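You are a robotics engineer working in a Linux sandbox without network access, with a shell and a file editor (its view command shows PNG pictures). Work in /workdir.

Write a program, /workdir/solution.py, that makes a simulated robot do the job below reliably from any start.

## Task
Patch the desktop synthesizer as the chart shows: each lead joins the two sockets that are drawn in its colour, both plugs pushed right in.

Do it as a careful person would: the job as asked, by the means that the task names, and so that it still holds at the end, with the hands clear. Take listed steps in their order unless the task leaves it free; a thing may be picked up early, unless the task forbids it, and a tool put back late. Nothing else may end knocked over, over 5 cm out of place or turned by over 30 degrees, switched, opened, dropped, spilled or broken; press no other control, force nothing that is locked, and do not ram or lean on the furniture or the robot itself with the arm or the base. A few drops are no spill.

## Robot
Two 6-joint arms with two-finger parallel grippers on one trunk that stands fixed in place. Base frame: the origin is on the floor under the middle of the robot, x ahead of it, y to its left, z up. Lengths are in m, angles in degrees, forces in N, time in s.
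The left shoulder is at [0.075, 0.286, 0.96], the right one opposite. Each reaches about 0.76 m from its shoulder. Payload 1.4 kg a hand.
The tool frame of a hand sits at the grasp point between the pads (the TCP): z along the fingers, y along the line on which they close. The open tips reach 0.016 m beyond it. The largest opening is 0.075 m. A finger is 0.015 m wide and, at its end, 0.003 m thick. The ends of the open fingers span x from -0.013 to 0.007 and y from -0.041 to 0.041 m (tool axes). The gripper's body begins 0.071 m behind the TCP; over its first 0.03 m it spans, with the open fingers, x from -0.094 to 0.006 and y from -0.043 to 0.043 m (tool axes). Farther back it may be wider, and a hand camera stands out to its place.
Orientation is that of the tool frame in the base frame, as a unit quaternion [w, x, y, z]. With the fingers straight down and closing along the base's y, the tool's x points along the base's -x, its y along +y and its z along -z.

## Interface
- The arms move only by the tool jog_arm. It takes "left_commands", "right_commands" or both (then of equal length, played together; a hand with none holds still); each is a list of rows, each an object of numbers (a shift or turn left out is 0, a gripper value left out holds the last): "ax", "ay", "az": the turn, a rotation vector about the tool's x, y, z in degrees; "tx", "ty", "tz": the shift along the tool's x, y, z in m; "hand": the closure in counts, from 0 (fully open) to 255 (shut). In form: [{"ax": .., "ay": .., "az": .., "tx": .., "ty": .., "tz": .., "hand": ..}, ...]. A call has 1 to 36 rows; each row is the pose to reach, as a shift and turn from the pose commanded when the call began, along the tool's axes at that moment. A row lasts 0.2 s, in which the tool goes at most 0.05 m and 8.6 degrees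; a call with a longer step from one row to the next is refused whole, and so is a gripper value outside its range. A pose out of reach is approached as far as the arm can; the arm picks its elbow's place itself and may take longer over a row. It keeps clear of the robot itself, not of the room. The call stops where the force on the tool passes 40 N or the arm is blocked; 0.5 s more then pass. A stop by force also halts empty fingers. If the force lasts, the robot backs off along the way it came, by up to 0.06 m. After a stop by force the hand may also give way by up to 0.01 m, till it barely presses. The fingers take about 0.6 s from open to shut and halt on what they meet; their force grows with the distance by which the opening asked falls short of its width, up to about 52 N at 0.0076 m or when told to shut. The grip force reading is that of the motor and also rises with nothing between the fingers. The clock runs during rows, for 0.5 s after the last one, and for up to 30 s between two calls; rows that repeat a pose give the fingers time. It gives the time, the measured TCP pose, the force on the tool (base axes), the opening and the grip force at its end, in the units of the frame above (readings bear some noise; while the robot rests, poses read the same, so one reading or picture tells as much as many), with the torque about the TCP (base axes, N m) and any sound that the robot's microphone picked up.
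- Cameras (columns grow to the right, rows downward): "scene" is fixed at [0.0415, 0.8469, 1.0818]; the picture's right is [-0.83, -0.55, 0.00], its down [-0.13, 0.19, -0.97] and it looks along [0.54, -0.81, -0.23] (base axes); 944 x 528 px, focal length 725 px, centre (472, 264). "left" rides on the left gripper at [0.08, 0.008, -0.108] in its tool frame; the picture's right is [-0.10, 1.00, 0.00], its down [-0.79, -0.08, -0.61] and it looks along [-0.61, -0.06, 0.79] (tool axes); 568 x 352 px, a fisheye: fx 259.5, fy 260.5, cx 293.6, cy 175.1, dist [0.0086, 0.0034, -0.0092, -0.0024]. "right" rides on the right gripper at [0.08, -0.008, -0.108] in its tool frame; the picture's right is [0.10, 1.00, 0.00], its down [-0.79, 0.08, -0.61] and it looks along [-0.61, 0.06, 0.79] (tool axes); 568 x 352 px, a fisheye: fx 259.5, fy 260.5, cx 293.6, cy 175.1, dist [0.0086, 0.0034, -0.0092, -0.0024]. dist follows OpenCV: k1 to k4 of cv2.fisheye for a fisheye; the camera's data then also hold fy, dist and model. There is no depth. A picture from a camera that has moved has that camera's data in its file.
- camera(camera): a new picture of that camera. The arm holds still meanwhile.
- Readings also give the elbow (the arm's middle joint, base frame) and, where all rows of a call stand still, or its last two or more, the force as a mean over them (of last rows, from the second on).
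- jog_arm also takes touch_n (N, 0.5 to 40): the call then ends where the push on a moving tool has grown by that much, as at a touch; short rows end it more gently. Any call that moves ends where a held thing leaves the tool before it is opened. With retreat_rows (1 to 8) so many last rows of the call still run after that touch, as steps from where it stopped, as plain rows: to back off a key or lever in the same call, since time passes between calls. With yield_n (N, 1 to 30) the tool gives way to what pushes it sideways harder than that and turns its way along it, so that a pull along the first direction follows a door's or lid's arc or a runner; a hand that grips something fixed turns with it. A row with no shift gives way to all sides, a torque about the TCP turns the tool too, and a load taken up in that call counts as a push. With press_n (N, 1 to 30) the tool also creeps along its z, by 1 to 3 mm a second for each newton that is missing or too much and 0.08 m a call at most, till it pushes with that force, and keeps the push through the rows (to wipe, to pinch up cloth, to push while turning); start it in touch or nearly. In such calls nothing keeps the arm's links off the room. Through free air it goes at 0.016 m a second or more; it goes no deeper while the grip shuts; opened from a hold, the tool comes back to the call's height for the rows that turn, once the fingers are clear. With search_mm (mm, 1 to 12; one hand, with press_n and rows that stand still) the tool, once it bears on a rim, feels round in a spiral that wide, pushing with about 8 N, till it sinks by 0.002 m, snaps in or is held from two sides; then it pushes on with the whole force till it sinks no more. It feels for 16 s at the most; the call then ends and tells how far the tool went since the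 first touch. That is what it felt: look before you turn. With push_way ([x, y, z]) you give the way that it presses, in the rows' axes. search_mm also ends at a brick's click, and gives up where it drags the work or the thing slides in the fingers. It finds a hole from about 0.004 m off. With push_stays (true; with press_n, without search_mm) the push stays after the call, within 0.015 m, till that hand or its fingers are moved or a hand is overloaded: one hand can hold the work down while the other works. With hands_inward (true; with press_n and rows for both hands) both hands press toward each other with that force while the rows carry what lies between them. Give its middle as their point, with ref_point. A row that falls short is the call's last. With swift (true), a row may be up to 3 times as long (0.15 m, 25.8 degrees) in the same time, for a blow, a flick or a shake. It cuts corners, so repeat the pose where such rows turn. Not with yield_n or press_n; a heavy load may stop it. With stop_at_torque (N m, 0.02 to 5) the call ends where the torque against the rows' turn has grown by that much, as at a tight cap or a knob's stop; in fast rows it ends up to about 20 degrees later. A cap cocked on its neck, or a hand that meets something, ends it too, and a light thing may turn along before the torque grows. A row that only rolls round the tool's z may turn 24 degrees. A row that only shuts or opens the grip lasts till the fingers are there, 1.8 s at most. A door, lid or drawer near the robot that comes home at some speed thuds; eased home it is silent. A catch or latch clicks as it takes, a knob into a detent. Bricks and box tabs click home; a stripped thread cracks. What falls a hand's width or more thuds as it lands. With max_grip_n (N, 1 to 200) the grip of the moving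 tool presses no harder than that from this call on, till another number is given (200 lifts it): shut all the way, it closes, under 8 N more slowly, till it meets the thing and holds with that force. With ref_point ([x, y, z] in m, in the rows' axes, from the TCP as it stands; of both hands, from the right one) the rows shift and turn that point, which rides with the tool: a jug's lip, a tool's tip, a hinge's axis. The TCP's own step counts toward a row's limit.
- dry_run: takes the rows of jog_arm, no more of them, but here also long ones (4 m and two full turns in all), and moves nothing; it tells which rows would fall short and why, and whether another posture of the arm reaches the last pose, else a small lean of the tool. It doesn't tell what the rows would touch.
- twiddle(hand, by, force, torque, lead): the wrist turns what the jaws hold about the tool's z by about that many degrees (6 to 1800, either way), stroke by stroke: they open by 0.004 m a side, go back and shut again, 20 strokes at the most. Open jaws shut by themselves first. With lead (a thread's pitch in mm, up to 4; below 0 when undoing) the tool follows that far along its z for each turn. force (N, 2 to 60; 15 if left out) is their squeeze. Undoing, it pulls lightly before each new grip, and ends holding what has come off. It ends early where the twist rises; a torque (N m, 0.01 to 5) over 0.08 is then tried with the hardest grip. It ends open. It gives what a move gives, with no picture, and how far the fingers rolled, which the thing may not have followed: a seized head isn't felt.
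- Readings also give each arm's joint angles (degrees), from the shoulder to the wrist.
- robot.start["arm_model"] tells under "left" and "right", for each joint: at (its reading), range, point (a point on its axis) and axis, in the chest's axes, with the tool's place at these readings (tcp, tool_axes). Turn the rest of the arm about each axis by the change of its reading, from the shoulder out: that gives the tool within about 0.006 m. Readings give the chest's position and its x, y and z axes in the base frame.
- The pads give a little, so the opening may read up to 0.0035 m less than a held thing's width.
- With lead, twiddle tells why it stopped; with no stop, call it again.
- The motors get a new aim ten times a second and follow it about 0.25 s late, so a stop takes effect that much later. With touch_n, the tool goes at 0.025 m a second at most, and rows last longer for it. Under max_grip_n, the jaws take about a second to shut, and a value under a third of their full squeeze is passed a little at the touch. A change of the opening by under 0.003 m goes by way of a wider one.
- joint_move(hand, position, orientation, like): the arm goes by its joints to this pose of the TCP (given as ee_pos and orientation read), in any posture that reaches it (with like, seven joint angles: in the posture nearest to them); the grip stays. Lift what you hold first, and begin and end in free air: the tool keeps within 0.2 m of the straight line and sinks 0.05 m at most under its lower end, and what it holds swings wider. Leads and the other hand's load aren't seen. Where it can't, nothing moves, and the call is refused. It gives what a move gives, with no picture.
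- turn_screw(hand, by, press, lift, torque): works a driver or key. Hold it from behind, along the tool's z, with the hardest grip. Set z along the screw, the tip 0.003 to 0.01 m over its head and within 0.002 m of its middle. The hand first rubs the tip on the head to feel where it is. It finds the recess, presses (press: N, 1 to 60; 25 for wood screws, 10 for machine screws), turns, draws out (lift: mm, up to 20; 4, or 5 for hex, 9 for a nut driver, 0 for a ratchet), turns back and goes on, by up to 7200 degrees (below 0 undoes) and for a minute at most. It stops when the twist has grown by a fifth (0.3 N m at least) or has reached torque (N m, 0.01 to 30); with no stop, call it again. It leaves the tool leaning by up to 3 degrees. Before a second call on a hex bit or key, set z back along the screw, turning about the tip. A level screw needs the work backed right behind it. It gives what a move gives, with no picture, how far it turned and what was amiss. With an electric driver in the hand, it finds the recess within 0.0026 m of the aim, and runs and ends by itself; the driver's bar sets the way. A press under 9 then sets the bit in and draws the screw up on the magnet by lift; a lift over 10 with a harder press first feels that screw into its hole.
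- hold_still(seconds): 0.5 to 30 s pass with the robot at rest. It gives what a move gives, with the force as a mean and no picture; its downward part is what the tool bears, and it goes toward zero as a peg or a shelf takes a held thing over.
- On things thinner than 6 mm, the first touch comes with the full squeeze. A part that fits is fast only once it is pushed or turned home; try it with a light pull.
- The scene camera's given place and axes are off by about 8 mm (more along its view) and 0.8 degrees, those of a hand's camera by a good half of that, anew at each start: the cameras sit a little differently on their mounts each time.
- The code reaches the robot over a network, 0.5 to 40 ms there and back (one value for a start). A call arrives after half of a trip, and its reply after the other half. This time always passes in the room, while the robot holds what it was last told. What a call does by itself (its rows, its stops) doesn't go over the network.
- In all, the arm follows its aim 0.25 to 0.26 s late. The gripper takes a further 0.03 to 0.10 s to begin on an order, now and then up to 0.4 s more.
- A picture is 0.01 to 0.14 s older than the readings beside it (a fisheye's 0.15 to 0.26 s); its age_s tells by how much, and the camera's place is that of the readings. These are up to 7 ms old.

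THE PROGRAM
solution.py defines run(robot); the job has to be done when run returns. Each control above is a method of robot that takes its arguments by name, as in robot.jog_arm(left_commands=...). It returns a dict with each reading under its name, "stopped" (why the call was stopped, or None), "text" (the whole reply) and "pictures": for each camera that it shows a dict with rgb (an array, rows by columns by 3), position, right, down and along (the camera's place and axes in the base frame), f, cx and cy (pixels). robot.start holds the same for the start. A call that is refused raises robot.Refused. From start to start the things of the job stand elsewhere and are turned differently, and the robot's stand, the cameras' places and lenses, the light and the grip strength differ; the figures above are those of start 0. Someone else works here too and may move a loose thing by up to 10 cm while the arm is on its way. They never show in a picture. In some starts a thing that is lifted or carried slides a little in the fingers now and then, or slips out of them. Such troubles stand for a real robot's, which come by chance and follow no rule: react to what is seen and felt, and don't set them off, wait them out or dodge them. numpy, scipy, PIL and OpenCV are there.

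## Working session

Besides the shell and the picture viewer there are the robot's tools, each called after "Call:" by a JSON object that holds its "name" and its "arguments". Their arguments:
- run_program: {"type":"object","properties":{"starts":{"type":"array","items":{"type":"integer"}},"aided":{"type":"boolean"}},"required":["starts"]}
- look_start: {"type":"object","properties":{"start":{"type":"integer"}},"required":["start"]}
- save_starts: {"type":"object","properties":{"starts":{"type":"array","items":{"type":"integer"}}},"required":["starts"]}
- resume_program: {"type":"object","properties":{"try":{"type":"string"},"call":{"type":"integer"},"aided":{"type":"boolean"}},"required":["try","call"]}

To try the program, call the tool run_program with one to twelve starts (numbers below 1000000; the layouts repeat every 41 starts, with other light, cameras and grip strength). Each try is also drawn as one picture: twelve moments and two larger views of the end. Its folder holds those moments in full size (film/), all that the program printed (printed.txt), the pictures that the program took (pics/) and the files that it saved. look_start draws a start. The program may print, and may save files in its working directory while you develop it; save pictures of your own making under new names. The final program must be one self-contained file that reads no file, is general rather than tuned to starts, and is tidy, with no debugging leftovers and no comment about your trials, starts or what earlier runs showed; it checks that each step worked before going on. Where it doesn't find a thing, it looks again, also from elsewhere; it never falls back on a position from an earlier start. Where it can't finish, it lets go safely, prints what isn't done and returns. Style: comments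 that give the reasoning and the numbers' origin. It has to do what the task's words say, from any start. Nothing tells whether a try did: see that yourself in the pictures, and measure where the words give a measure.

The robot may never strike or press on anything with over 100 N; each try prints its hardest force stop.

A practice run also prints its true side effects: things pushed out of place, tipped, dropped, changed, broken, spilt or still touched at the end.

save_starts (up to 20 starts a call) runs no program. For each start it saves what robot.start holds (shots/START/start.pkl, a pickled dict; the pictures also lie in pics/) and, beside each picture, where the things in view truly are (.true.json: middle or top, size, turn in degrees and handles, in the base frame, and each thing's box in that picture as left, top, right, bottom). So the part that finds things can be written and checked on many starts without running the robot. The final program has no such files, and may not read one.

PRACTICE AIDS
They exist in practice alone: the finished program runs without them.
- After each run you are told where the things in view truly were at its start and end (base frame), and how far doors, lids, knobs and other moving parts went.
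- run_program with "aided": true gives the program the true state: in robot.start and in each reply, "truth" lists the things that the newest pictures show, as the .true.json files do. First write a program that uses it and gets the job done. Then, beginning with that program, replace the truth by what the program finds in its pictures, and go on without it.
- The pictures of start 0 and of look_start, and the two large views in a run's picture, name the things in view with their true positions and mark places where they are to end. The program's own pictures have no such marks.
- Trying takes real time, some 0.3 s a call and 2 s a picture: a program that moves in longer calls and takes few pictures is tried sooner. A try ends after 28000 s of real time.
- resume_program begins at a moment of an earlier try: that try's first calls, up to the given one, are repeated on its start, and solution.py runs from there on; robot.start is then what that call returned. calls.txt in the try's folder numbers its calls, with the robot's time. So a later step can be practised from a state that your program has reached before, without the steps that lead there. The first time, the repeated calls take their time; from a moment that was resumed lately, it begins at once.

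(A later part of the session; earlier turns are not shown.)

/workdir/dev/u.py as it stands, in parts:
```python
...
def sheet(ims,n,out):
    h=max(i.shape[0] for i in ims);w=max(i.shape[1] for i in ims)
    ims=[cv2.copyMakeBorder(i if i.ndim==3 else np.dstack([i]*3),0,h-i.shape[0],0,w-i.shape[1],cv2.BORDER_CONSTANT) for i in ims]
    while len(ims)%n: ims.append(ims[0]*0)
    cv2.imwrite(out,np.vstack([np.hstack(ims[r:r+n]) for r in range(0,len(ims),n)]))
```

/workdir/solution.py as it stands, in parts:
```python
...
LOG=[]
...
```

View /workdir/tmp/a.png

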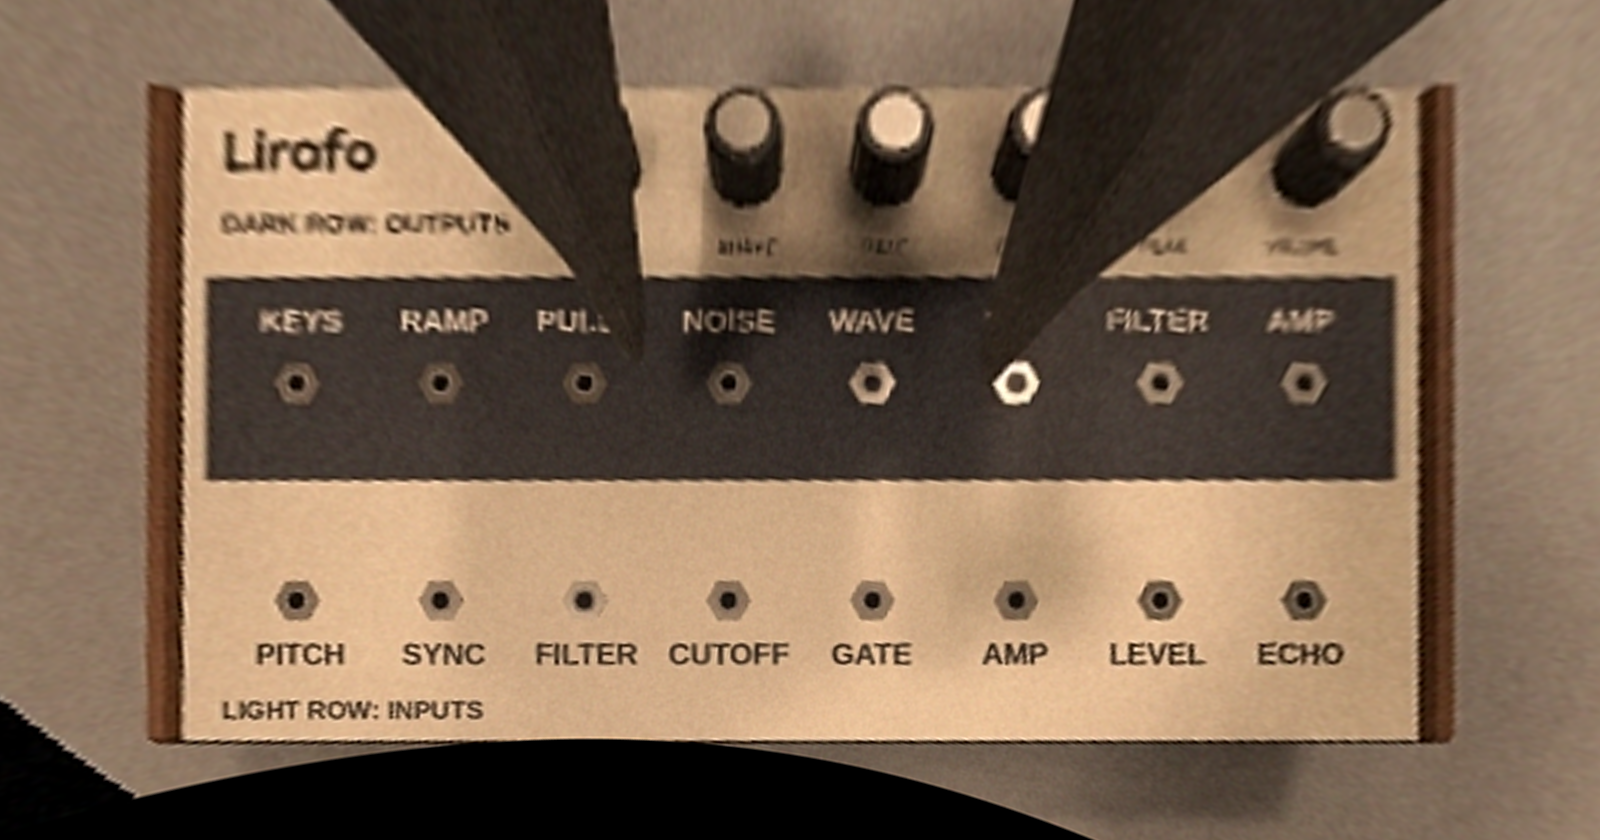

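```bash
cd /workdir; cat > dev/lib0.py <<'EOF'
import numpy as np, time, pickle
from scipy.spatial.transform import Rotation as Rot
def qR(q): return Rot.from_quat([q[1],q[2],q[3],q[0]]).as_matrix()
def rv(v): return Rot.from_rotvec(np.radians(v)).as_matrix()
def logR(R): return np.degrees(Rot.from_matrix(R).as_rotvec())
DOWN=np.diag([-1.,1,-1])
def tool(az,tilt=0):
    "camera side toward azimuth az; fingers lean toward that side by tilt"
    return rv([0,0,az-180])@DOWN@rv([0,tilt,0])
class B:
    def __init__(s,robot): s.r=robot; s.S=dict(robot.start); s.LOG=[]
    def call(s,fn,**k):
        r=getattr(s.r,fn)(**k); s.S.update(r)
        if r['stopped']: print('   STOP',r['stopped'])
        for l in r['text'].split('\n'):
            if not any(l.startswith(a) for a in ('t:','left_','right_','chest','taken','left joints','right joints')): print('   |',l)
        return r
    def pose(s,h): return np.array(s.S[h+'_ee_pos']),qR(s.S[h+'_orientation'])
    def rows(s,h,rows,**k):
        return s.call('jog_arm',**{h+'_commands':[dict(zip(['tx','ty','tz','ax','ay','az'],map(float,r[:6])),**({'hand':r[6]} if len(r)>6 else {})) for r in rows]},**k)
    def move(s,h,p=None,R=None,hand=None,step=.03,hold=2,**k):
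        p0,R0=s.pose(h)
        p=p0 if p is None else np.array(p); R=R0 if R is None else R
        d=R0.T@(p-p0); w=logR(R0.T@R)
        n=int(max(1,np.ceil(np.linalg.norm(d)/step),np.ceil(np.linalg.norm(w)/7)))
        r=s.rows(h,[[*(d*i/n),*(w*i/n)]+([hand] if hand is not None else []) for i in list(range(1,n+1))+[n]*hold],**k)
        print(h,'want',np.round(p,4),'err',np.round((s.pose(h)[0]-p)*1e3,1),np.round(logR(s.pose(h)[1]@R.T),1),r[h+'_joint angles'],r[h+'_force'],r[h+'_opening'],r[h+'_finger_force'])
        return r
    def grip(s,h,c,**k):
        r=s.rows(h,[[0]*6+[c]]*3,**k); print('grip',c,r[h+'_opening'],r[h+'_finger_force']); return r
    def pic(s,*cs):
        for c in cs:
            r=s.call('camera',camera=c); s.LOG.append({**s.S,'pictures':{k:dict(v) for k,v in r['pictures'].items()}})
        return r
    def truth(s,name):
        T=s.S['truth']; T=T['things'] if isinstance(T,dict) else T
        return [t for t in T if name in t['name']]
EOF
cat dev/lib0.py > solution.py; cat >> solution.py <<'EOF'
def run(robot):
    b=B(robot); h='left'
    b.move(h,[.42,.2,.88],tool(180))
    for ax in range(3):
        for sg in (1,-1):
            o=[]
            for i in range(8):
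                p0,R0=b.pose(h); d=np.zeros(6); d[ax]=sg*.001
                b.rows(h,[d]); o.append(np.round(R0.T@(b.pose(h)[0]-p0)*1e3,1).tolist())
            print(ax,sg,o,b.S['left_force'])
    c=np.array([.3466,-.0142,.745]); R=tool(142)
    b.move(h,c+[0,0,.06],R,hand=120); b.move(h,c+[0,0,.04],R); b.pic('left')
    b.move(h,c+[0,0,-.01],R,touch_n=5,hold=0); b.pic('left','scene')
    b.move(h,b.pose(h)[0]+[0,0,.003])
    b.grip(h,255); b.pic('left')
    b.move(h,c+[0,0,.10],R); b.pic('left','scene'); print(b.truth('red'))
    b.move(h,c+[0.03,0.05,.2],R); b.pic('scene')
    b.move(h,c+[0.05,0.08,.34],tool(142,-30)); b.pic('scene'); print(b.truth('red'))
    b.call('hold_still',seconds=2);b.pic('scene'); print(b.truth('red'))
    b.move(h,[.36,.1,1.0],tool(160,-10));b.pic('scene'); print(b.truth('red'))
    b.move(h,[.40,.2,.9],tool(180,0));b.pic('scene'); print(b.truth('red'))
    b.move(h,[.48,.3,.85],tool(180,-50));b.pic('scene','left'); print(b.truth('red'))
    pickle.dump(b.LOG,open('log.pkl','wb'))
EOF
```

```text
(no output)
```

Call:
{"name": "run_program", "arguments": {"starts": [0], "aided": true}}

```text
start 0: the program ran to its end; ended at 60 s after 74 calls; force stops 0; side effects: pat red a is still touched; picture: runs/005_start0/film.png
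truly, at the start (base frame, m): red patch lead middle [0.496, -0.104, 0.743]; red patch plug middle [0.345, -0.013, 0.745], turned -125.0 degrees; red patch plug middle [0.665, -0.151, 0.745], turned 89.0 degrees; blue patch lead middle [0.485, -0.085, 0.745]; blue patch plug middle [0.321, -0.154, 0.745], turned 115.0 degrees; blue patch plug middle [0.655, -0.034, 0.745], turned 106.0 degrees; green patch lead middle [0.49, -0.198, 0.743]; green patch plug middle [0.312, -0.195, 0.745], turned -86.0 degrees; green patch plug middle [0.668, -0.2, 0.745], turned 92.0 degrees; yellow patch lead middle [0.495, -0.235, 0.743]; yellow patch plug middle [0.317, -0.235, 0.745], turned -84.0 degrees; yellow patch plug middle [0.673, -0.235, 0.745], turned 95.0 degrees; purple patch lead middle [0.495, -0.26, 0.743]; purple patch plug middle [0.317, -0.26, 0.745], turned -84.0 degrees; purple patch plug middle [0.673, -0.26, 0.745], turned 95.0 degrees; desktop synthesizer middle [0.49, 0.303, 0.767], turned -86.0 degrees
truly, at the end (base frame, m): red patch lead middle [0.538, 0.193, 0.815]; red patch plug middle [0.488, 0.298, 0.839], turned -1.0 degrees; red patch plug middle [0.494, 0.043, 0.749], turned 137.0 degrees; blue patch lead middle [0.478, -0.07, 0.745]; blue patch plug middle [0.322, -0.153, 0.745], turned 123.0 degrees; blue patch plug middle [0.649, -0.032, 0.745], turned 94.0 degrees; green patch lead middle [0.49, -0.198, 0.743]; green patch plug middle [0.312, -0.195, 0.745], turned -86.0 degrees; green patch plug middle [0.668, -0.2, 0.745], turned 92.0 degrees; yellow patch lead middle [0.495, -0.235, 0.743]; yellow patch plug middle [0.317, -0.235, 0.745], turned -84.0 degrees; yellow patch plug middle [0.673, -0.235, 0.745], turned 95.0 degrees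; purple patch lead middle [0.495, -0.26, 0.743]; purple patch plug middle [0.317, -0.26, 0.745], turned -84.0 degrees; purple patch plug middle [0.673, -0.26, 0.745], turned 95.0 degrees; desktop synthesizer middle [0.49, 0.303, 0.767], turned -86.0 degrees
ilt': 62, 'foot_top_z': [1.058, 1.092]}, {'name': 'red patch plug', 'centre': [0.425, 0.064, 0.797], 'size': [0.011, 0.011, 0.052], 'yaw': 145.0, 'tilt': 17, 'foot_top_z': [0.77, 0.824]}]
[{'name': 'red patch lead', 'centre': [0.455, 0.027, 0.967], 'corners': [[0.459, 0.021, 0.911], [0.463, 0.024, 0.983], [0.417, 0.053, 1.086], [0.417, 0.053, 1.086]], 'top_z': 1.093}, {'name': 'red patch plug', 'centre': [0.4, 0.066, 1.075], 'size': [0.011, 0.011, 0.052], 'yaw': -38.0, 'tilt': 62, 'foot_top_z': [1.058, 1.092]}, {'name': 'red patch plug', 'centre': [0.458, 0.027, 0.791], 'size': [0.011, 0.011, 0.052], 'yaw': 144.0, 'tilt': 5, 'foot_top_z': [0.764, 0.817]}]
left want [0.36 0.1  1.  ] err [ 2.9 -3.   9.1] [-1.6 -1.4 -0.9] [33.1, 19.7, 0.0, 73.9, 74.6, 91.6, 12.2] [-0.3, -1.2, 1.0] 0.0099 52.1
[{'name': 'red patch lead', 'centre': [0.472, 0.084, 0.895], 'corners': [[0.491, 0.051, 0.767], [0.508, 0.09, 0.822], [0.386, 0.09, 1.001], [0.386, 0.09, 1.001]], 'top_z': 1.004}, {'name': 'red patch plug', 'centre': [0.364, 0.098, 0.997], 'size': [0.011, 0.011, 0.052], 'yaw': -26.0, 'tilt': 79, 'foot_top_z': [0.986, 1.007]}, {'name': 'red patch plug', 'centre': [0.48, 0.034, 0.755], 'size': [0.011, 0.011, 0.052], 'yaw': 151.0, 'tilt': 58, 'foot_top_z': [0.735, 0.774]}]
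left want [0.4 0.2 0.9] err [-4.6  3.7  2. ] [ 1.1  0.1 -0.1] [14.7, 28.4, 0.0, 86.8, 65.1, 91.1, 14.6] [-1.6, 0.1, 1.4] 0.0099 52.2
[{'name': 'red patch lead', 'centre': [0.502, 0.145, 0.809], 'corners': [[0.495, 0.035, 0.746], [0.53, 0.091, 0.756], [0.471, 0.201, 0.862], [0.419, 0.205, 0.891]], 'top_z': 0.891}, {'name': 'red patch plug', 'centre': [0.395, 0.205, 0.891], 'size': [0.011, 0.011, 0.052], 'yaw': 131.0, 'tilt': 91, 'foot_top_z': [0.885, 0.897]}, {'name': 'red patch plug', 'centre': [0.479, 0.018, 0.746], 'size': [0.011, 0.011, 0.052], 'yaw': 138.0, 'tilt': 90, 'foot_top_z': [0.74, 0.752]}]
left want [0.48 0.3  0.85] err [ 0.2 -0.9  0. ] [-0.5 -0.2  0.8] [0.2, 14.4, 0.0, 134.3, -18.8, 90.4, 1.0] [0.8, -0.6, 2.6] 0.0099 51.7
[{'name': 'red patch lead', 'centre': [0.538, 0.193, 0.815], 'corners': [[0.504, 0.063, 0.755], [0.504, 0.063, 0.755], [0.541, 0.284, 0.865], [0.504, 0.299, 0.856]], 'top_z': 0.871}, {'name': 'red patch plug', 'centre': [0.488, 0.298, 0.839], 'size': [0.011, 0.011, 0.052], 'yaw': -1.0, 'tilt': 42, 'foot_top_z': [0.816, 0.862]}, {'name': 'red patch plug', 'centre': [0.494, 0.043, 0.749], 'size': [0.011, 0.011, 0.052], 'yaw': 137.0, 'tilt': 73, 'foot_top_z': [0.734, 0.764]}]
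```

```bash
cd /workdir; grep -v "^\[{" runs/005_start0/printed.txt | cut -c1-260; cat > dev/sh.py <<'EOF'
import sys; from u import *
# usage: sh.py run cam ncols scale [x0 y0 x1 y1] [first last]
run,cam,n,k=sys.argv[1],sys.argv[2],int(sys.argv[3]),float(sys.argv[4])
d=glob.glob('/workdir/runs/%s*'%run)[0]
fs=[f for f in sorted(glob.glob(d+'/pics/*.png'),key=lambda f:int(os.path.basename(f).split('_')[0])) if any(c in os.path.basename(f) for c in cam.split(','))]
a=list(map(int,sys.argv[5:]))
if len(a) in (2,6): fs=[f for f in fs if a[-2]<=int(os.path.basename(f).split('_')[0])<=a[-1]]
ims=[]
for f in fs:
    im=cv2.imread(f)
    if len(a)>=4: im=im[a[1]:a[3],a[0]:a[2]]
    im=(255*(im/255.)**.8).astype(np.uint8)
    im=cv2.resize(im,None,fx=k,fy=k,interpolation=cv2.INTER_CUBIC if k>1 else cv2.INTER_AREA)
    cv2.putText(im,os.path.basename(f)[:-4],(4,16),0,.55,(0,255,255),1); ims.append(im)
sheet(ims,n,'/workdir/tmp/a.png'); print(len(ims))
EOF
cd dev; python3 sh.py 005 scene 3 1.1 380 0 900 528 1 200
```

```text
left want [0.42 0.2  0.88] err [-3.1 -0.5  2.6] [ 0.5 -0.5  0.5] [14.2, 33.7, 0.0, 83.1, 63.0, 90.5, 14.6] [-4.7, 0.9, -0.7] 0.075 0.0
0 1 [[-0.2, 0.2, -0.1], [-0.2, 0.4, 0.1], [-0.3, -0.3, -0.0], [1.5, 0.3, 1.4], [0.0, 0.0, 0.0], [1.7, 0.4, 2.1], [1.3, 0.3, 1.6], [1.8, 0.3, 1.7]] [2.8, -0.9, 0.1]
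0 -1 [[0.2, 0.3, 0.0], [-0.0, 0.1, 0.1], [-0.7, 0.0, -0.8], [-2.1, -0.5, -1.5], [-1.0, -0.3, -1.4], [-1.4, -0.2, -0.7], [-0.9, 0.1, -0.9], [-1.1, -0.1, -0.5]] [-4.2, 0.8, -1.4]
1 1 [[-1.1, 1.2, -1.2], [-0.4, 0.8, 0.1], [0.1, 0.9, 0.2], [-0.3, 0.2, 0.0], [-0.6, 1.1, 0.1], [-0.0, 1.1, -0.2], [-0.1, 0.8, -0.1], [0.0, 0.0, 0.0]] [0.1, -0.1, 0.6]
1 -1 [[0.0, 0.0, 0.0], [0.1, -0.1, 0.1], [0.4, -0.9, 0.1], [-0.0, -0.3, -0.1], [0.0, -0.2, 0.1], [0.1, -0.4, -0.0], [-0.1, -0.3, 0.1], [0.0, -0.5, -0.1]] [-1.1, 1.1, 1.4]
2 1 [[-0.0, 0.0, -0.1], [-0.1, -0.2, 0.1], [0.0, 0.1, 1.0], [0.0, -0.2, 0.3], [-1.2, -0.6, 0.6], [-0.5, -0.0, 0.2], [0.3, -0.4, 2.2], [0.4, 0.2, 0.6]] [-1.0, 0.4, 1.0]
2 -1 [[0.1, 0.0, -0.1], [0.1, 0.0, -0.1], [0.3, 0.2, -0.1], [0.2, -0.2, -0.1], [0.5, 0.1, -0.0], [0.8, 0.2, -0.9], [-0.3, -0.1, -1.2], [0.1, 0.0, -0.8]] [-3.2, 1.2, 0.2]
left want [ 0.3466 -0.0142  0.805 ] err [ 0.  -1.9  6.2] [-0.5  0.   0.4] [46.7, 51.7, 0.0, 68.7, 59.3, 89.6, 9.1] [-3.4, 4.0, 0.5] 0.0399 0.1
left want [ 0.3466 -0.0142  0.785 ] err [ 1.7 -1.8  3.2] [-0.7 -0.1 -0.2] [46.6, 53.6, 0.0, 70.6, 55.3, 89.7, 8.4] [1.7, -1.5, 2.0] 0.0399 0.1
   STOP stopped in row 2 (left hand): the force on the tool changed by as much as was asked; the commanded pose now lies on the row's line, as far along as the tool got
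   | stopped in row 2 (left hand): the force on the tool changed by as much as was asked; the commanded pose now lies on the row's line, as far along as the tool got
left want [ 0.3466 -0.0142  0.735 ] err [ 0.2 -0.7 24.3] [-0.6 -0.  -0.3] [46.7, 56.1, 0.0, 73.0, 50.5, 89.6, 8.4] [-0.7, 0.3, 0.4] 0.0399 0.0
left want [ 0.3468 -0.0149  0.7623] err [-0.2  0.3 -2.7] [ 0.1  0.1 -0. ] [46.7, 56.0, 0.0, 72.9, 50.6, 89.6, 8.4] [-0.8, -0.5, -0.7] 0.0399 0.1
grip 255 0.01 52.1
left want [ 0.3466 -0.0142  0.845 ] err [-2.6  2.5 -8.4] [ 0.7  1.  -0.1] [46.7, 50.4, 0.0, 65.3, 65.5, 89.7, 8.6] [0.7, 0.1, -1.8] 0.01 52.2
left want [0.3766 0.0358 0.945 ] err [-2.4 -1.6  0.2] [ 0.1 -0.   0.1] [40.0, 45.0, 0.0, 49.9, 85.1, 90.1, 2.1] [-1.2, 0.6, -3.0] 0.0099 52.2
left want [0.3966 0.0658 1.085 ] err [0.3 1.7 4. ] [-0.1 -0.4  0.3] [34.3, 17.1, 0.0, 61.8, 70.9, 88.4, -3.1] [2.4, -2.8, 3.3] 0.0099 52.3
left want [0.36 0.1  1.  ] err [ 2.9 -3.   9.1] [-1.6 -1.4 -0.9] [33.1, 19.7, 0.0, 73.9, 74.6, 91.6, 12.2] [-0.3, -1.2, 1.0] 0.0099 52.1
left want [0.4 0.2 0.9] err [-4.6  3.7  2. ] [ 1.1  0.1 -0.1] [14.7, 28.4, 0.0, 86.8, 65.1, 91.1, 14.6] [-1.6, 0.1, 1.4] 0.0099 52.2
left want [0.48 0.3  0.85] err [ 0.2 -0.9  0. ] [-0.5 -0.2  0.8] [0.2, 14.4, 0.0, 134.3, -18.8, 90.4, 1.0] [0.8, -0.6, 2.6] 0.0099 51.7
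8
```

View /workdir/tmp/a.png

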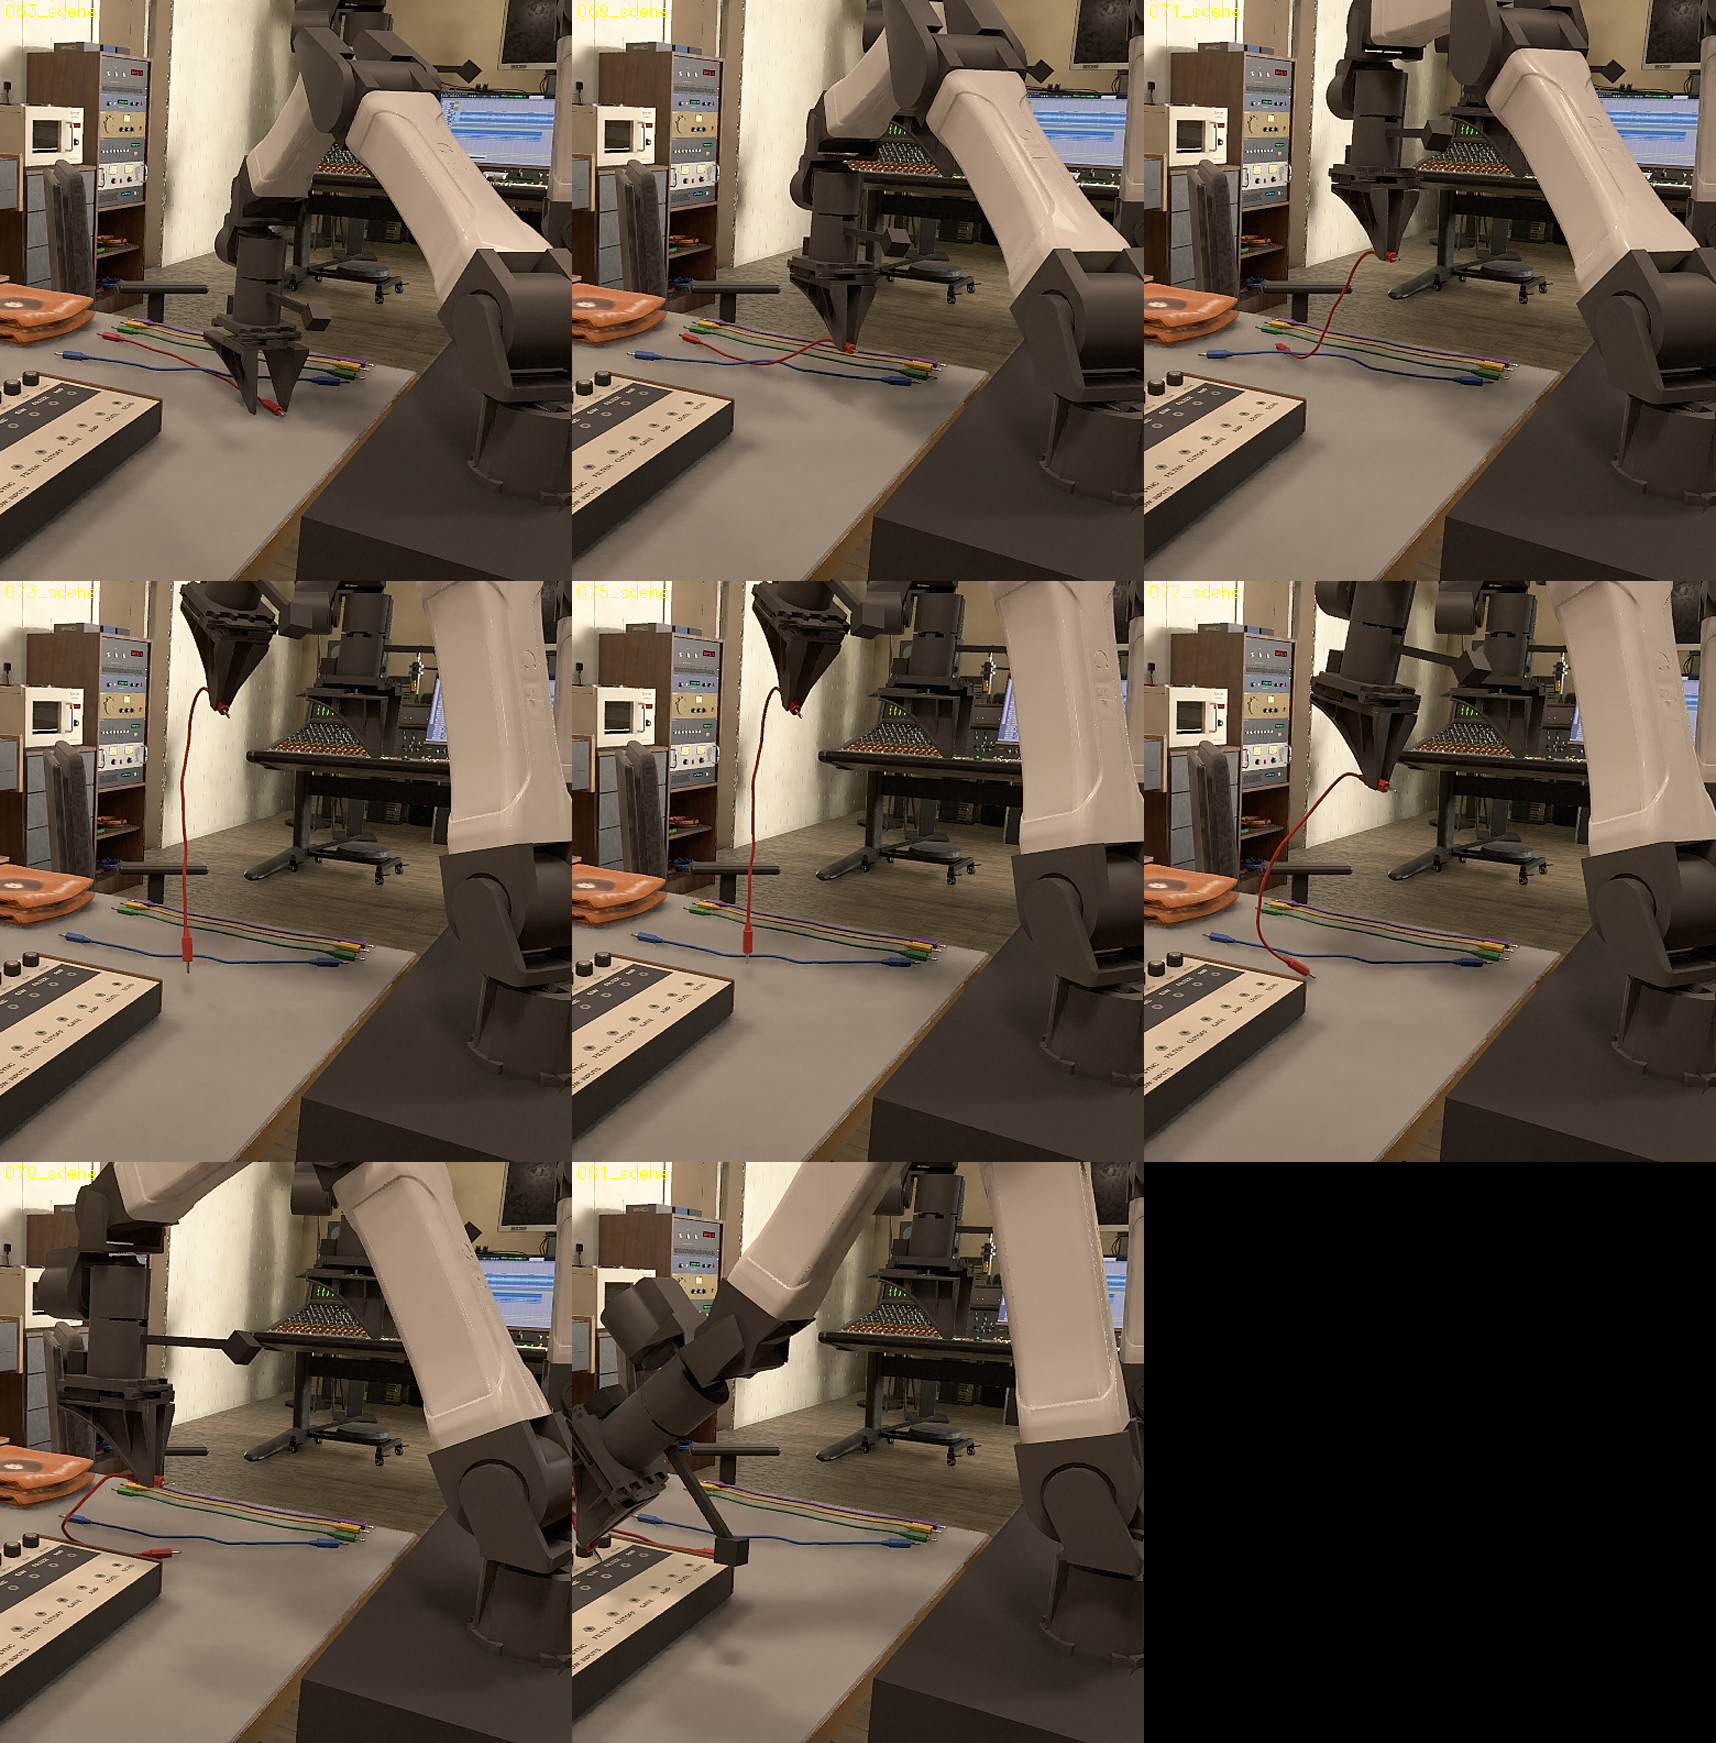

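```bash
cd /workdir; grep -n "" runs/005_start0/calls.txt | sed -n 50,64p | tr '\n' ';'; cat dev/lib0.py > solution.py; cat >> solution.py <<'EOF'
def run(robot):
    b=B(robot); h='left'
    def tr():
        b.pic('left')
        p,R=b.pose(h)
        for t in b.truth('red patch plug'):
            if np.linalg.norm(np.array(t['centre'])-p)<.05: print('   plug in tool',np.round((np.array(t['centre'])-p)@R*1e3,1),t['tilt'],t['centre'])
    c=np.array([.3466,-.0142,.745]); R=tool(142)
    b.move(h,c+[0,0,.08],R,hand=120); b.move(h,c+[0,0,.04],R); b.move(h,c+[0,0,.04],R)
    b.move(h,c+[0,0,-.01],R,touch_n=5,hold=0)
    b.grip(h,255); tr()
    b.move(h,c+[0,0,.08],R); tr()
    u=np.array([.07,-.998,0]); W=np.array([.452,.132,.758]); R=tool(94,-20); G=np.array([-.003,0,.0105])
    def at(d,z,**k): return b.move(h,W+u*d+[0,0,z]-R@G,R,**k)
    at(.05,.06); at(.04,.01); at(.04,.01); tr()
    b.grip(h,255,max_grip_n=6); tr()
    for d,z in [(.03,.01),(.025,.012),(.02,.018),(.015,.022),(.01,.025),(.005,.027),(0,.028)]:
        at(d,z); tr()
    b.grip(h,255,max_grip_n=200); tr()
    at(.02,.03); at(.02,.1); tr(); b.pic('scene')
    b.move(h,[.47,.25,.84],tool(180,-20)); tr(); b.pic('scene'); print(b.truth('synth'))
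    pickle.dump(b.LOG,open('log.pkl','wb'))
EOF
```

```text
50:50 39.6 s jog_arm;51:51 40.8 s jog_arm;52:52 40.8 s camera;53:53 42.9 s jog_arm;54:54 42.9 s camera;55:55 42.9 s camera;56:56 44.0 s jog_arm;57:57 45.4 s jog_arm;58:58 45.4 s camera;59:59 46.9 s jog_arm;60:60 46.9 s camera;61:61 46.9 s camera;62:62 48.9 s jog_arm;63:63 48.9 s camera;64:64 50.8 s jog_arm;
```

Call:
{"name": "run_program", "arguments": {"starts": [0], "aided": true}}

```text
start 0: the program ran to its end; ended at 30 s after 37 calls; force stops 0; side effects: none; picture: runs/006_start0/film.png
truly, at the start (base frame, m): red patch lead middle [0.496, -0.104, 0.743]; red patch plug middle [0.345, -0.013, 0.745], turned -125.0 degrees; red patch plug middle [0.665, -0.151, 0.745], turned 89.0 degrees; blue patch lead middle [0.485, -0.085, 0.745]; blue patch plug middle [0.321, -0.154, 0.745], turned 115.0 degrees; blue patch plug middle [0.655, -0.034, 0.745], turned 106.0 degrees; green patch lead middle [0.49, -0.198, 0.743]; green patch plug middle [0.312, -0.195, 0.745], turned -86.0 degrees; green patch plug middle [0.668, -0.2, 0.745], turned 92.0 degrees; yellow patch lead middle [0.495, -0.235, 0.743]; yellow patch plug middle [0.317, -0.235, 0.745], turned -84.0 degrees; yellow patch plug middle [0.673, -0.235, 0.745], turned 95.0 degrees; purple patch lead middle [0.495, -0.26, 0.743]; purple patch plug middle [0.317, -0.26, 0.745], turned -84.0 degrees; purple patch plug middle [0.673, -0.26, 0.745], turned 95.0 degrees; desktop synthesizer middle [0.49, 0.303, 0.767], turned -86.0 degrees
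truly, at the end (base frame, m): red patch lead middle [0.496, -0.104, 0.743]; red patch plug middle [0.345, -0.013, 0.745], turned -125.0 degrees; red patch plug middle [0.665, -0.151, 0.745], turned 89.0 degrees; blue patch lead middle [0.485, -0.085, 0.745]; blue patch plug middle [0.321, -0.154, 0.745], turned 115.0 degrees; blue patch plug middle [0.655, -0.034, 0.745], turned 106.0 degrees; green patch lead middle [0.49, -0.198, 0.743]; green patch plug middle [0.312, -0.195, 0.745], turned -86.0 degrees; green patch plug middle [0.668, -0.2, 0.745], turned 92.0 degrees; yellow patch lead middle [0.495, -0.235, 0.743]; yellow patch plug middle [0.317, -0.235, 0.745], turned -84.0 degrees; yellow patch plug middle [0.673, -0.235, 0.745], turned 95.0 degrees; purple patch lead middle [0.495, -0.26, 0.743]; purple patch plug middle [0.317, -0.26, 0.745], turned -84.0 degrees; purple patch plug middle [0.673, -0.26, 0.745], turned 95.0 degrees; desktop synthesizer middle [0.49, 0.303, 0.767], turned -86.0 degrees
left hand): the force on the tool changed by as much as was asked; the commanded pose now lies on the row's line, as far along as the tool got
left want [ 0.3466 -0.0142  0.735 ] err [-0.9  2.3 40.6] [0.3 0.3 0.1] [46.6, 54.7, 0.0, 71.7, 54.1, 90.1, 8.8] [0.7, -1.7, -1.4] 0.0399 0.0
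grip 255 0.0 40.4
   plug in tool [-0.2 -1.2 30.6] 90 [0.345, -0.013, 0.745]
left want [ 0.3466 -0.0142  0.825 ] err [ 0.1  1.5 -3.5] [0.4 0.5 0.1] [46.6, 51.4, 0.0, 67.0, 62.3, 90.0, 8.7] [3.1, -1.9, -0.5] 0.0 39.7
left want [0.4551 0.0885 0.8268] err [-2.3 -3.8  1.9] [ 0.  -0.3  0.2] [27.1, 39.8, 0.0, 84.8, 44.3, 73.2, -57.2] [2.8, -1.4, -0.8] 0.0 39.6
left want [0.4544 0.0985 0.7768] err [ 3.8 -2.2 12.4] [-0.9 -1.4 -0.3] [25.3, 42.7, 0.0, 89.8, 35.9, 72.4, -59.4] [0.9, -0.4, 2.1] 0.0 40.4
left want [0.4544 0.0985 0.7768] err [-2.1  1.1 -3.4] [ 0.   0.4 -0.1] [25.2, 44.7, 0.0, 90.1, 35.6, 72.4, -59.4] [-1.4, 0.3, 0.7] 0.0 40.2
grip 255 0.0 40.1
left want [0.4537 0.1085 0.7768] err [ 0.2  0.2 -5.1] [0.3 0.6 0. ] [24.1, 44.6, 0.0, 90.6, 35.6, 72.4, -60.4] [3.3, -1.6, -0.5] 0.0 40.1
left want [0.4533 0.1134 0.7788] err [-1.8 -0.3 -4.2] [0.3 0.6 0. ] [23.7, 43.6, 0.0, 91.8, 35.7, 72.4, -60.8] [2.8, -1.5, -0.6] 0.0 40.3
left want [0.453  0.1184 0.7848] err [2.7 0.8 2.3] [-0.  -0.6  0.1] [22.8, 41.6, 0.0, 92.2, 36.3, 72.4, -61.7] [2.5, -1.7, -0.4] 0.0 40.4
left want [0.4526 0.1234 0.7888] err [ 0.3 -1.7 -0. ] [-0.3 -0.2  0.1] [22.5, 40.9, 0.0, 93.0, 36.6, 72.0, -62.0] [3.8, -2.6, -1.0] 0.0 39.7
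left want [0.4523 0.1284 0.7918] err [-0.2 -5.6 -1.5] [-0.7 -0.2 -0.4] [22.2, 40.5, 0.0, 93.3, 36.7, 71.5, -62.7] [1.8, -1.3, -1.7] 0.0 39.4
left want [0.4519 0.1334 0.7938] err [ 0.9 -7.9 -0.3] [-1.7  0.  -0.6] [21.5, 40.0, 0.0, 93.5, 37.1, 70.4, -63.5] [3.8, -4.3, -2.4] 0.0 40.6
left want [0.4516 0.1384 0.7948] err [  0.4 -11.1   0.6] [-2.2 -0.4 -1.2] [21.1, 39.2, 0.0, 94.4, 36.8, 70.0, -64.5] [4.4, -8.0, -3.9] 0.0 40.1
grip 255 0.0 40.1
left want [0.453  0.1184 0.7968] err [0.5 9.8 5. ] [ 0.4 -0.2  1. ] [21.9, 39.3, 0.0, 92.4, 39.0, 72.6, -61.8] [-2.6, -1.9, -1.0] 0.0 40.2
left want [0.453  0.1184 0.8668] err [ -3.9  14.3 -10.6] [4.2 2.  1.2] [22.7, 36.4, 0.0, 83.6, 53.9, 75.4, -61.1] [1.4, 0.9, -0.8] 0.0 40.6
left want [0.47 0.25 0.84] err [ 1.5 -4.1  5.5] [-0.1 -0.3 -0.5] [7.7, 28.1, 0.0, 100.6, 31.1, 92.4, 6.8] [0.3, -1.3, -0.2] 0.0 40.1
[{'name': 'desktop synthesizer', 'centre': [0.49, 0.303, 0.767], 'size': [0.336, 0.17, 0.055], 'yaw': -86.0, 'tilt': 0, 'foot_top_z': [0.74, 0.795]}]
```

```bash
cd /workdir; cut -c1-200 runs/006_start0/printed.txt | sed 's/\[[^]]*, 0.0, [^]]*, [^]]*, [^]]*, [^]]*\]//' ; cd dev; python3 sh.py 006 left 7 1.5 210 50 380 300 1 200
```

```text
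left want [ 0.3466 -0.0142  0.825 ] err [0.9 1.8 3.2] [-0.  -0.4  0.7]  [-2.9, 3.3, -0.1] 0.0399 0.0
left want [ 0.3466 -0.0142  0.785 ] err [ 3.6 -2.9  3.9] [-0.4 -0.5  0.1]  [0.7, -0.7, 1.9] 0.0399 0.0
left want [ 0.3466 -0.0142  0.785 ] err [-1.9  2.5 -4. ] [0.3 0.3 0.1]  [1.2, -0.1, 0.7] 0.0399 0.0
   STOP stopped in row 1 (left hand): the force on the tool changed by as much as was asked; the commanded pose now lies on the row's line, as far along as the tool got
   | stopped in row 1 (left hand): the force on the tool changed by as much as was asked; the commanded pose now lies on the row's line, as far along as the tool got
left want [ 0.3466 -0.0142  0.735 ] err [-0.9  2.3 40.6] [0.3 0.3 0.1]  [0.7, -1.7, -1.4] 0.0399 0.0
grip 255 0.0 40.4
   plug in tool [-0.2 -1.2 30.6] 90 [0.345, -0.013, 0.745]
left want [ 0.3466 -0.0142  0.825 ] err [ 0.1  1.5 -3.5] [0.4 0.5 0.1]  [3.1, -1.9, -0.5] 0.0 39.7
left want [0.4551 0.0885 0.8268] err [-2.3 -3.8  1.9] [ 0.  -0.3  0.2]  [2.8, -1.4, -0.8] 0.0 39.6
left want [0.4544 0.0985 0.7768] err [ 3.8 -2.2 12.4] [-0.9 -1.4 -0.3]  [0.9, -0.4, 2.1] 0.0 40.4
left want [0.4544 0.0985 0.7768] err [-2.1  1.1 -3.4] [ 0.   0.4 -0.1]  [-1.4, 0.3, 0.7] 0.0 40.2
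grip 255 0.0 40.1
left want [0.4537 0.1085 0.7768] err [ 0.2  0.2 -5.1] [0.3 0.6 0. ]  [3.3, -1.6, -0.5] 0.0 40.1
left want [0.4533 0.1134 0.7788] err [-1.8 -0.3 -4.2] [0.3 0.6 0. ]  [2.8, -1.5, -0.6] 0.0 40.3
left want [0.453  0.1184 0.7848] err [2.7 0.8 2.3] [-0.  -0.6  0.1]  [2.5, -1.7, -0.4] 0.0 40.4
left want [0.4526 0.1234 0.7888] err [ 0.3 -1.7 -0. ] [-0.3 -0.2  0.1]  [3.8, -2.6, -1.0] 0.0 39.7
left want [0.4523 0.1284 0.7918] err [-0.2 -5.6 -1.5] [-0.7 -0.2 -0.4]  [1.8, -1.3, -1.7] 0.0 39.4
left want [0.4519 0.1334 0.7938] err [ 0.9 -7.9 -0.3] [-1.7  0.  -0.6]  [3.8, -4.3, -2.4] 0.0 40.6
left want [0.4516 0.1384 0.7948] err [  0.4 -11.1   0.6] [-2.2 -0.4 -1.2]  [4.4, -8.0, -3.9] 0.0 40.1
grip 255 0.0 40.1
left want [0.453  0.1184 0.7968] err [0.5 9.8 5. ] [ 0.4 -0.2  1. ]  [-2.6, -1.9, -1.0] 0.0 40.2
left want [0.453  0.1184 0.8668] err [ -3.9  14.3 -10.6] [4.2 2.  1.2]  [1.4, 0.9, -0.8] 0.0 40.6
left want [0.47 0.25 0.84] err [ 1.5 -4.1  5.5] [-0.1 -0.3 -0.5]  [0.3, -1.3, -0.2] 0.0 40.1
[{'name': 'desktop synthesizer', 'centre': [0.49, 0.303, 0.767], 'size': [0.336, 0.17, 0.055], 'yaw': -86.0, 'tilt': 0, 'foot_top_z': [0.74, 0.795]}]
14
```

View /workdir/tmp/a.png

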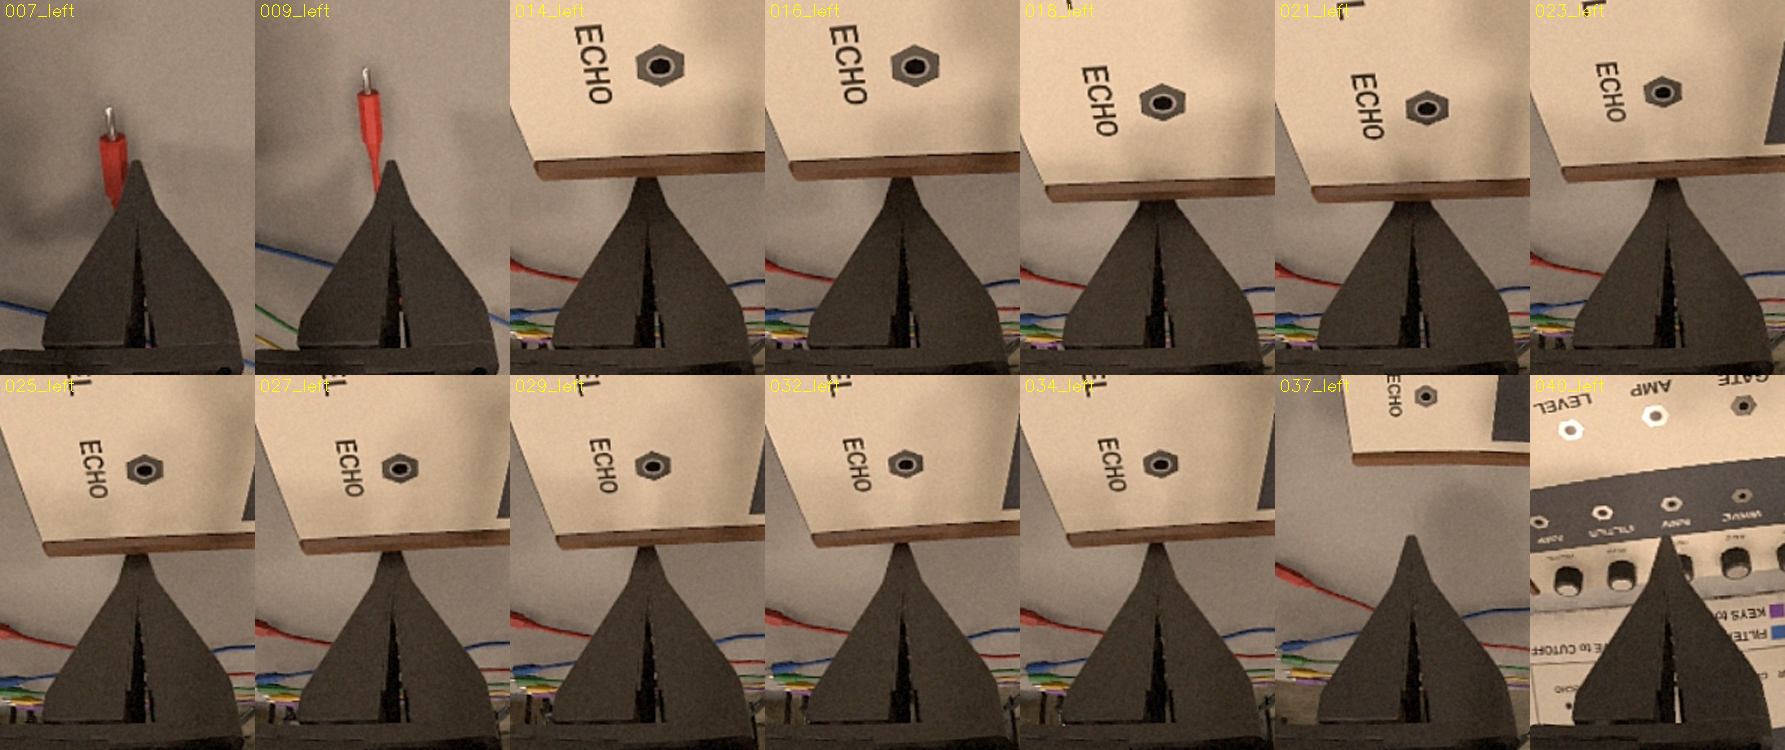

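```bash
cd /workdir; cat >> dev/lib0.py <<'EOF'
class Kin:
    def __init__(s,m,chest):
        s.k=[i for i,r in enumerate(m['range']) if r[1]>r[0]]
        s.at=np.array(m['at'])[s.k]; s.rng=np.array(m['range'])[s.k]
        s.pt=np.array(m['point'])[s.k]+chest; s.ax=np.array(m['axis'])[s.k]; s.ax/=np.linalg.norm(s.ax,axis=1)[:,None]
        s.p=np.array(m['tcp'])+chest; u,_,v=np.linalg.svd(np.array(m['tool_axes']).T); s.R=u@v
    def fk(s,q,full=False):
        R=np.eye(3);t=np.zeros(3);A=[];P=[]
        for a,c,d in zip(s.ax,s.pt,np.radians(np.asarray(q)-s.at)):
            A.append(R@a);P.append(R@c+t)
            K=np.array([[0,-a[2],a[1]],[a[2],0,-a[0]],[-a[1],a[0],0]]); Q=np.eye(3)+np.sin(d)*K+(1-np.cos(d))*K@K
            t=t+R@(c-Q@c); R=R@Q
        p=R@s.p+t; A=np.array(A);P=np.array(P)
        J=np.vstack([np.cross(A,p-P).T,A.T])
        return (p,R@s.R,J,A,P) if full else (p,R@s.R,J)
    def ik(s,p,R,q):
        q=np.array(q,float)
        for _ in range(40):
            p0,R0,J=s.fk(q); e=np.r_[p-p0,np.radians(logR(R@R0.T))]
            if np.abs(e).max()<1e-6: break
            d=np.linalg.solve(J.T@J+1e-6*np.eye(6),J.T@e); q+=np.degrees(d)*min(1,.4/np.abs(d).max())
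        return q,np.abs(e).max()<1e-4
EOF
cat dev/lib0.py > solution.py; cat >> solution.py <<'EOF'
def run(robot):
    b=B(robot); rng=np.random.default_rng(0); REC=[]
    sy=b.truth('synth')[0]; c=np.array(sy['centre'])
    K={h:Kin(robot.start['arm_model'][h],np.array([0,0,.96])) for h in ('left','right')}
    cmd={h:b.pose(h) for h in K}
    def go(h,L,tag):
        p0,R0=cmd[h]; rows=[[*(R0.T@(p-p0)),*logR(R0.T@R)] for p,R in L]
        b.rows(h,rows); cmd[h]=L[-1]
        REC.append((tag,h,cmd[h],{k:v for k,v in b.S.items() if k.startswith(h)}))
    def line(h,p,R,tag,hold=2):
        p0,R0=cmd[h]; w=logR(R0.T@R); n=int(max(1,np.ceil(np.linalg.norm(p-p0)/.03),np.ceil(np.linalg.norm(w)/7)))
        go(h,[(p0+(p-p0)*i/n,R0@rv(w*i/n)) for i in list(range(1,n+1))+[n]*hold],tag)
    def q(h): return np.array(b.S[h+'_joint angles'])[K[h].k]
    for h in K:
      n=0
      while n<(16 if h=='left' else 8):
        if h=='left':
            p=np.array([c[0]+rng.uniform(-.15,0),c[1]+rng.uniform(-.2,.2),rng.uniform(.84,.92)]); R=tool(180+rng.uniform(-70,70),rng.uniform(-35,5))
        else:
            p=np.array([rng.uniform(.3,.5),rng.uniform(-.1,.1),rng.uniform(.84,.92)]); R=tool(230+rng.uniform(-50,50),rng.uniform(-45,-5))
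        qq,ok=K[h].ik(p,R,q(h))
        if not ok or (qq<K[h].rng[:,0]+12).any() or (qq>K[h].rng[:,1]-12).any() or qq[2]<35: continue
        n+=1
        line(h,p,R,'big'); b.pic(h)
        if n%2==0:
            go(h,[K[h].fk(qq+a*np.array([.6,.6,.6,1,1,1]))[:2] for a in [2,2,-1.7,-1.7,1.4,1.4,-1.2,-1.2,1,1,-.8,-.8,.6,.6,-.4,-.4,.2,.2,0,0]]+[(p,R)],'dither'); b.pic(h)
        if n in (3,7):
            for sg in (1,-1):
                for i in range(1,9):
                    qq=qq+sg*.25
                    go(h,[K[h].fk(qq)[:2]]*2,'ramp%d'%sg)
      if h=='left': line(h,np.array([.3,.45,.92]),tool(200),'big')
    b.pic('scene')
    pickle.dump((robot.start['arm_model'],REC,b.LOG),open('log.pkl','wb'))
EOF
```

```text
(no output)
```

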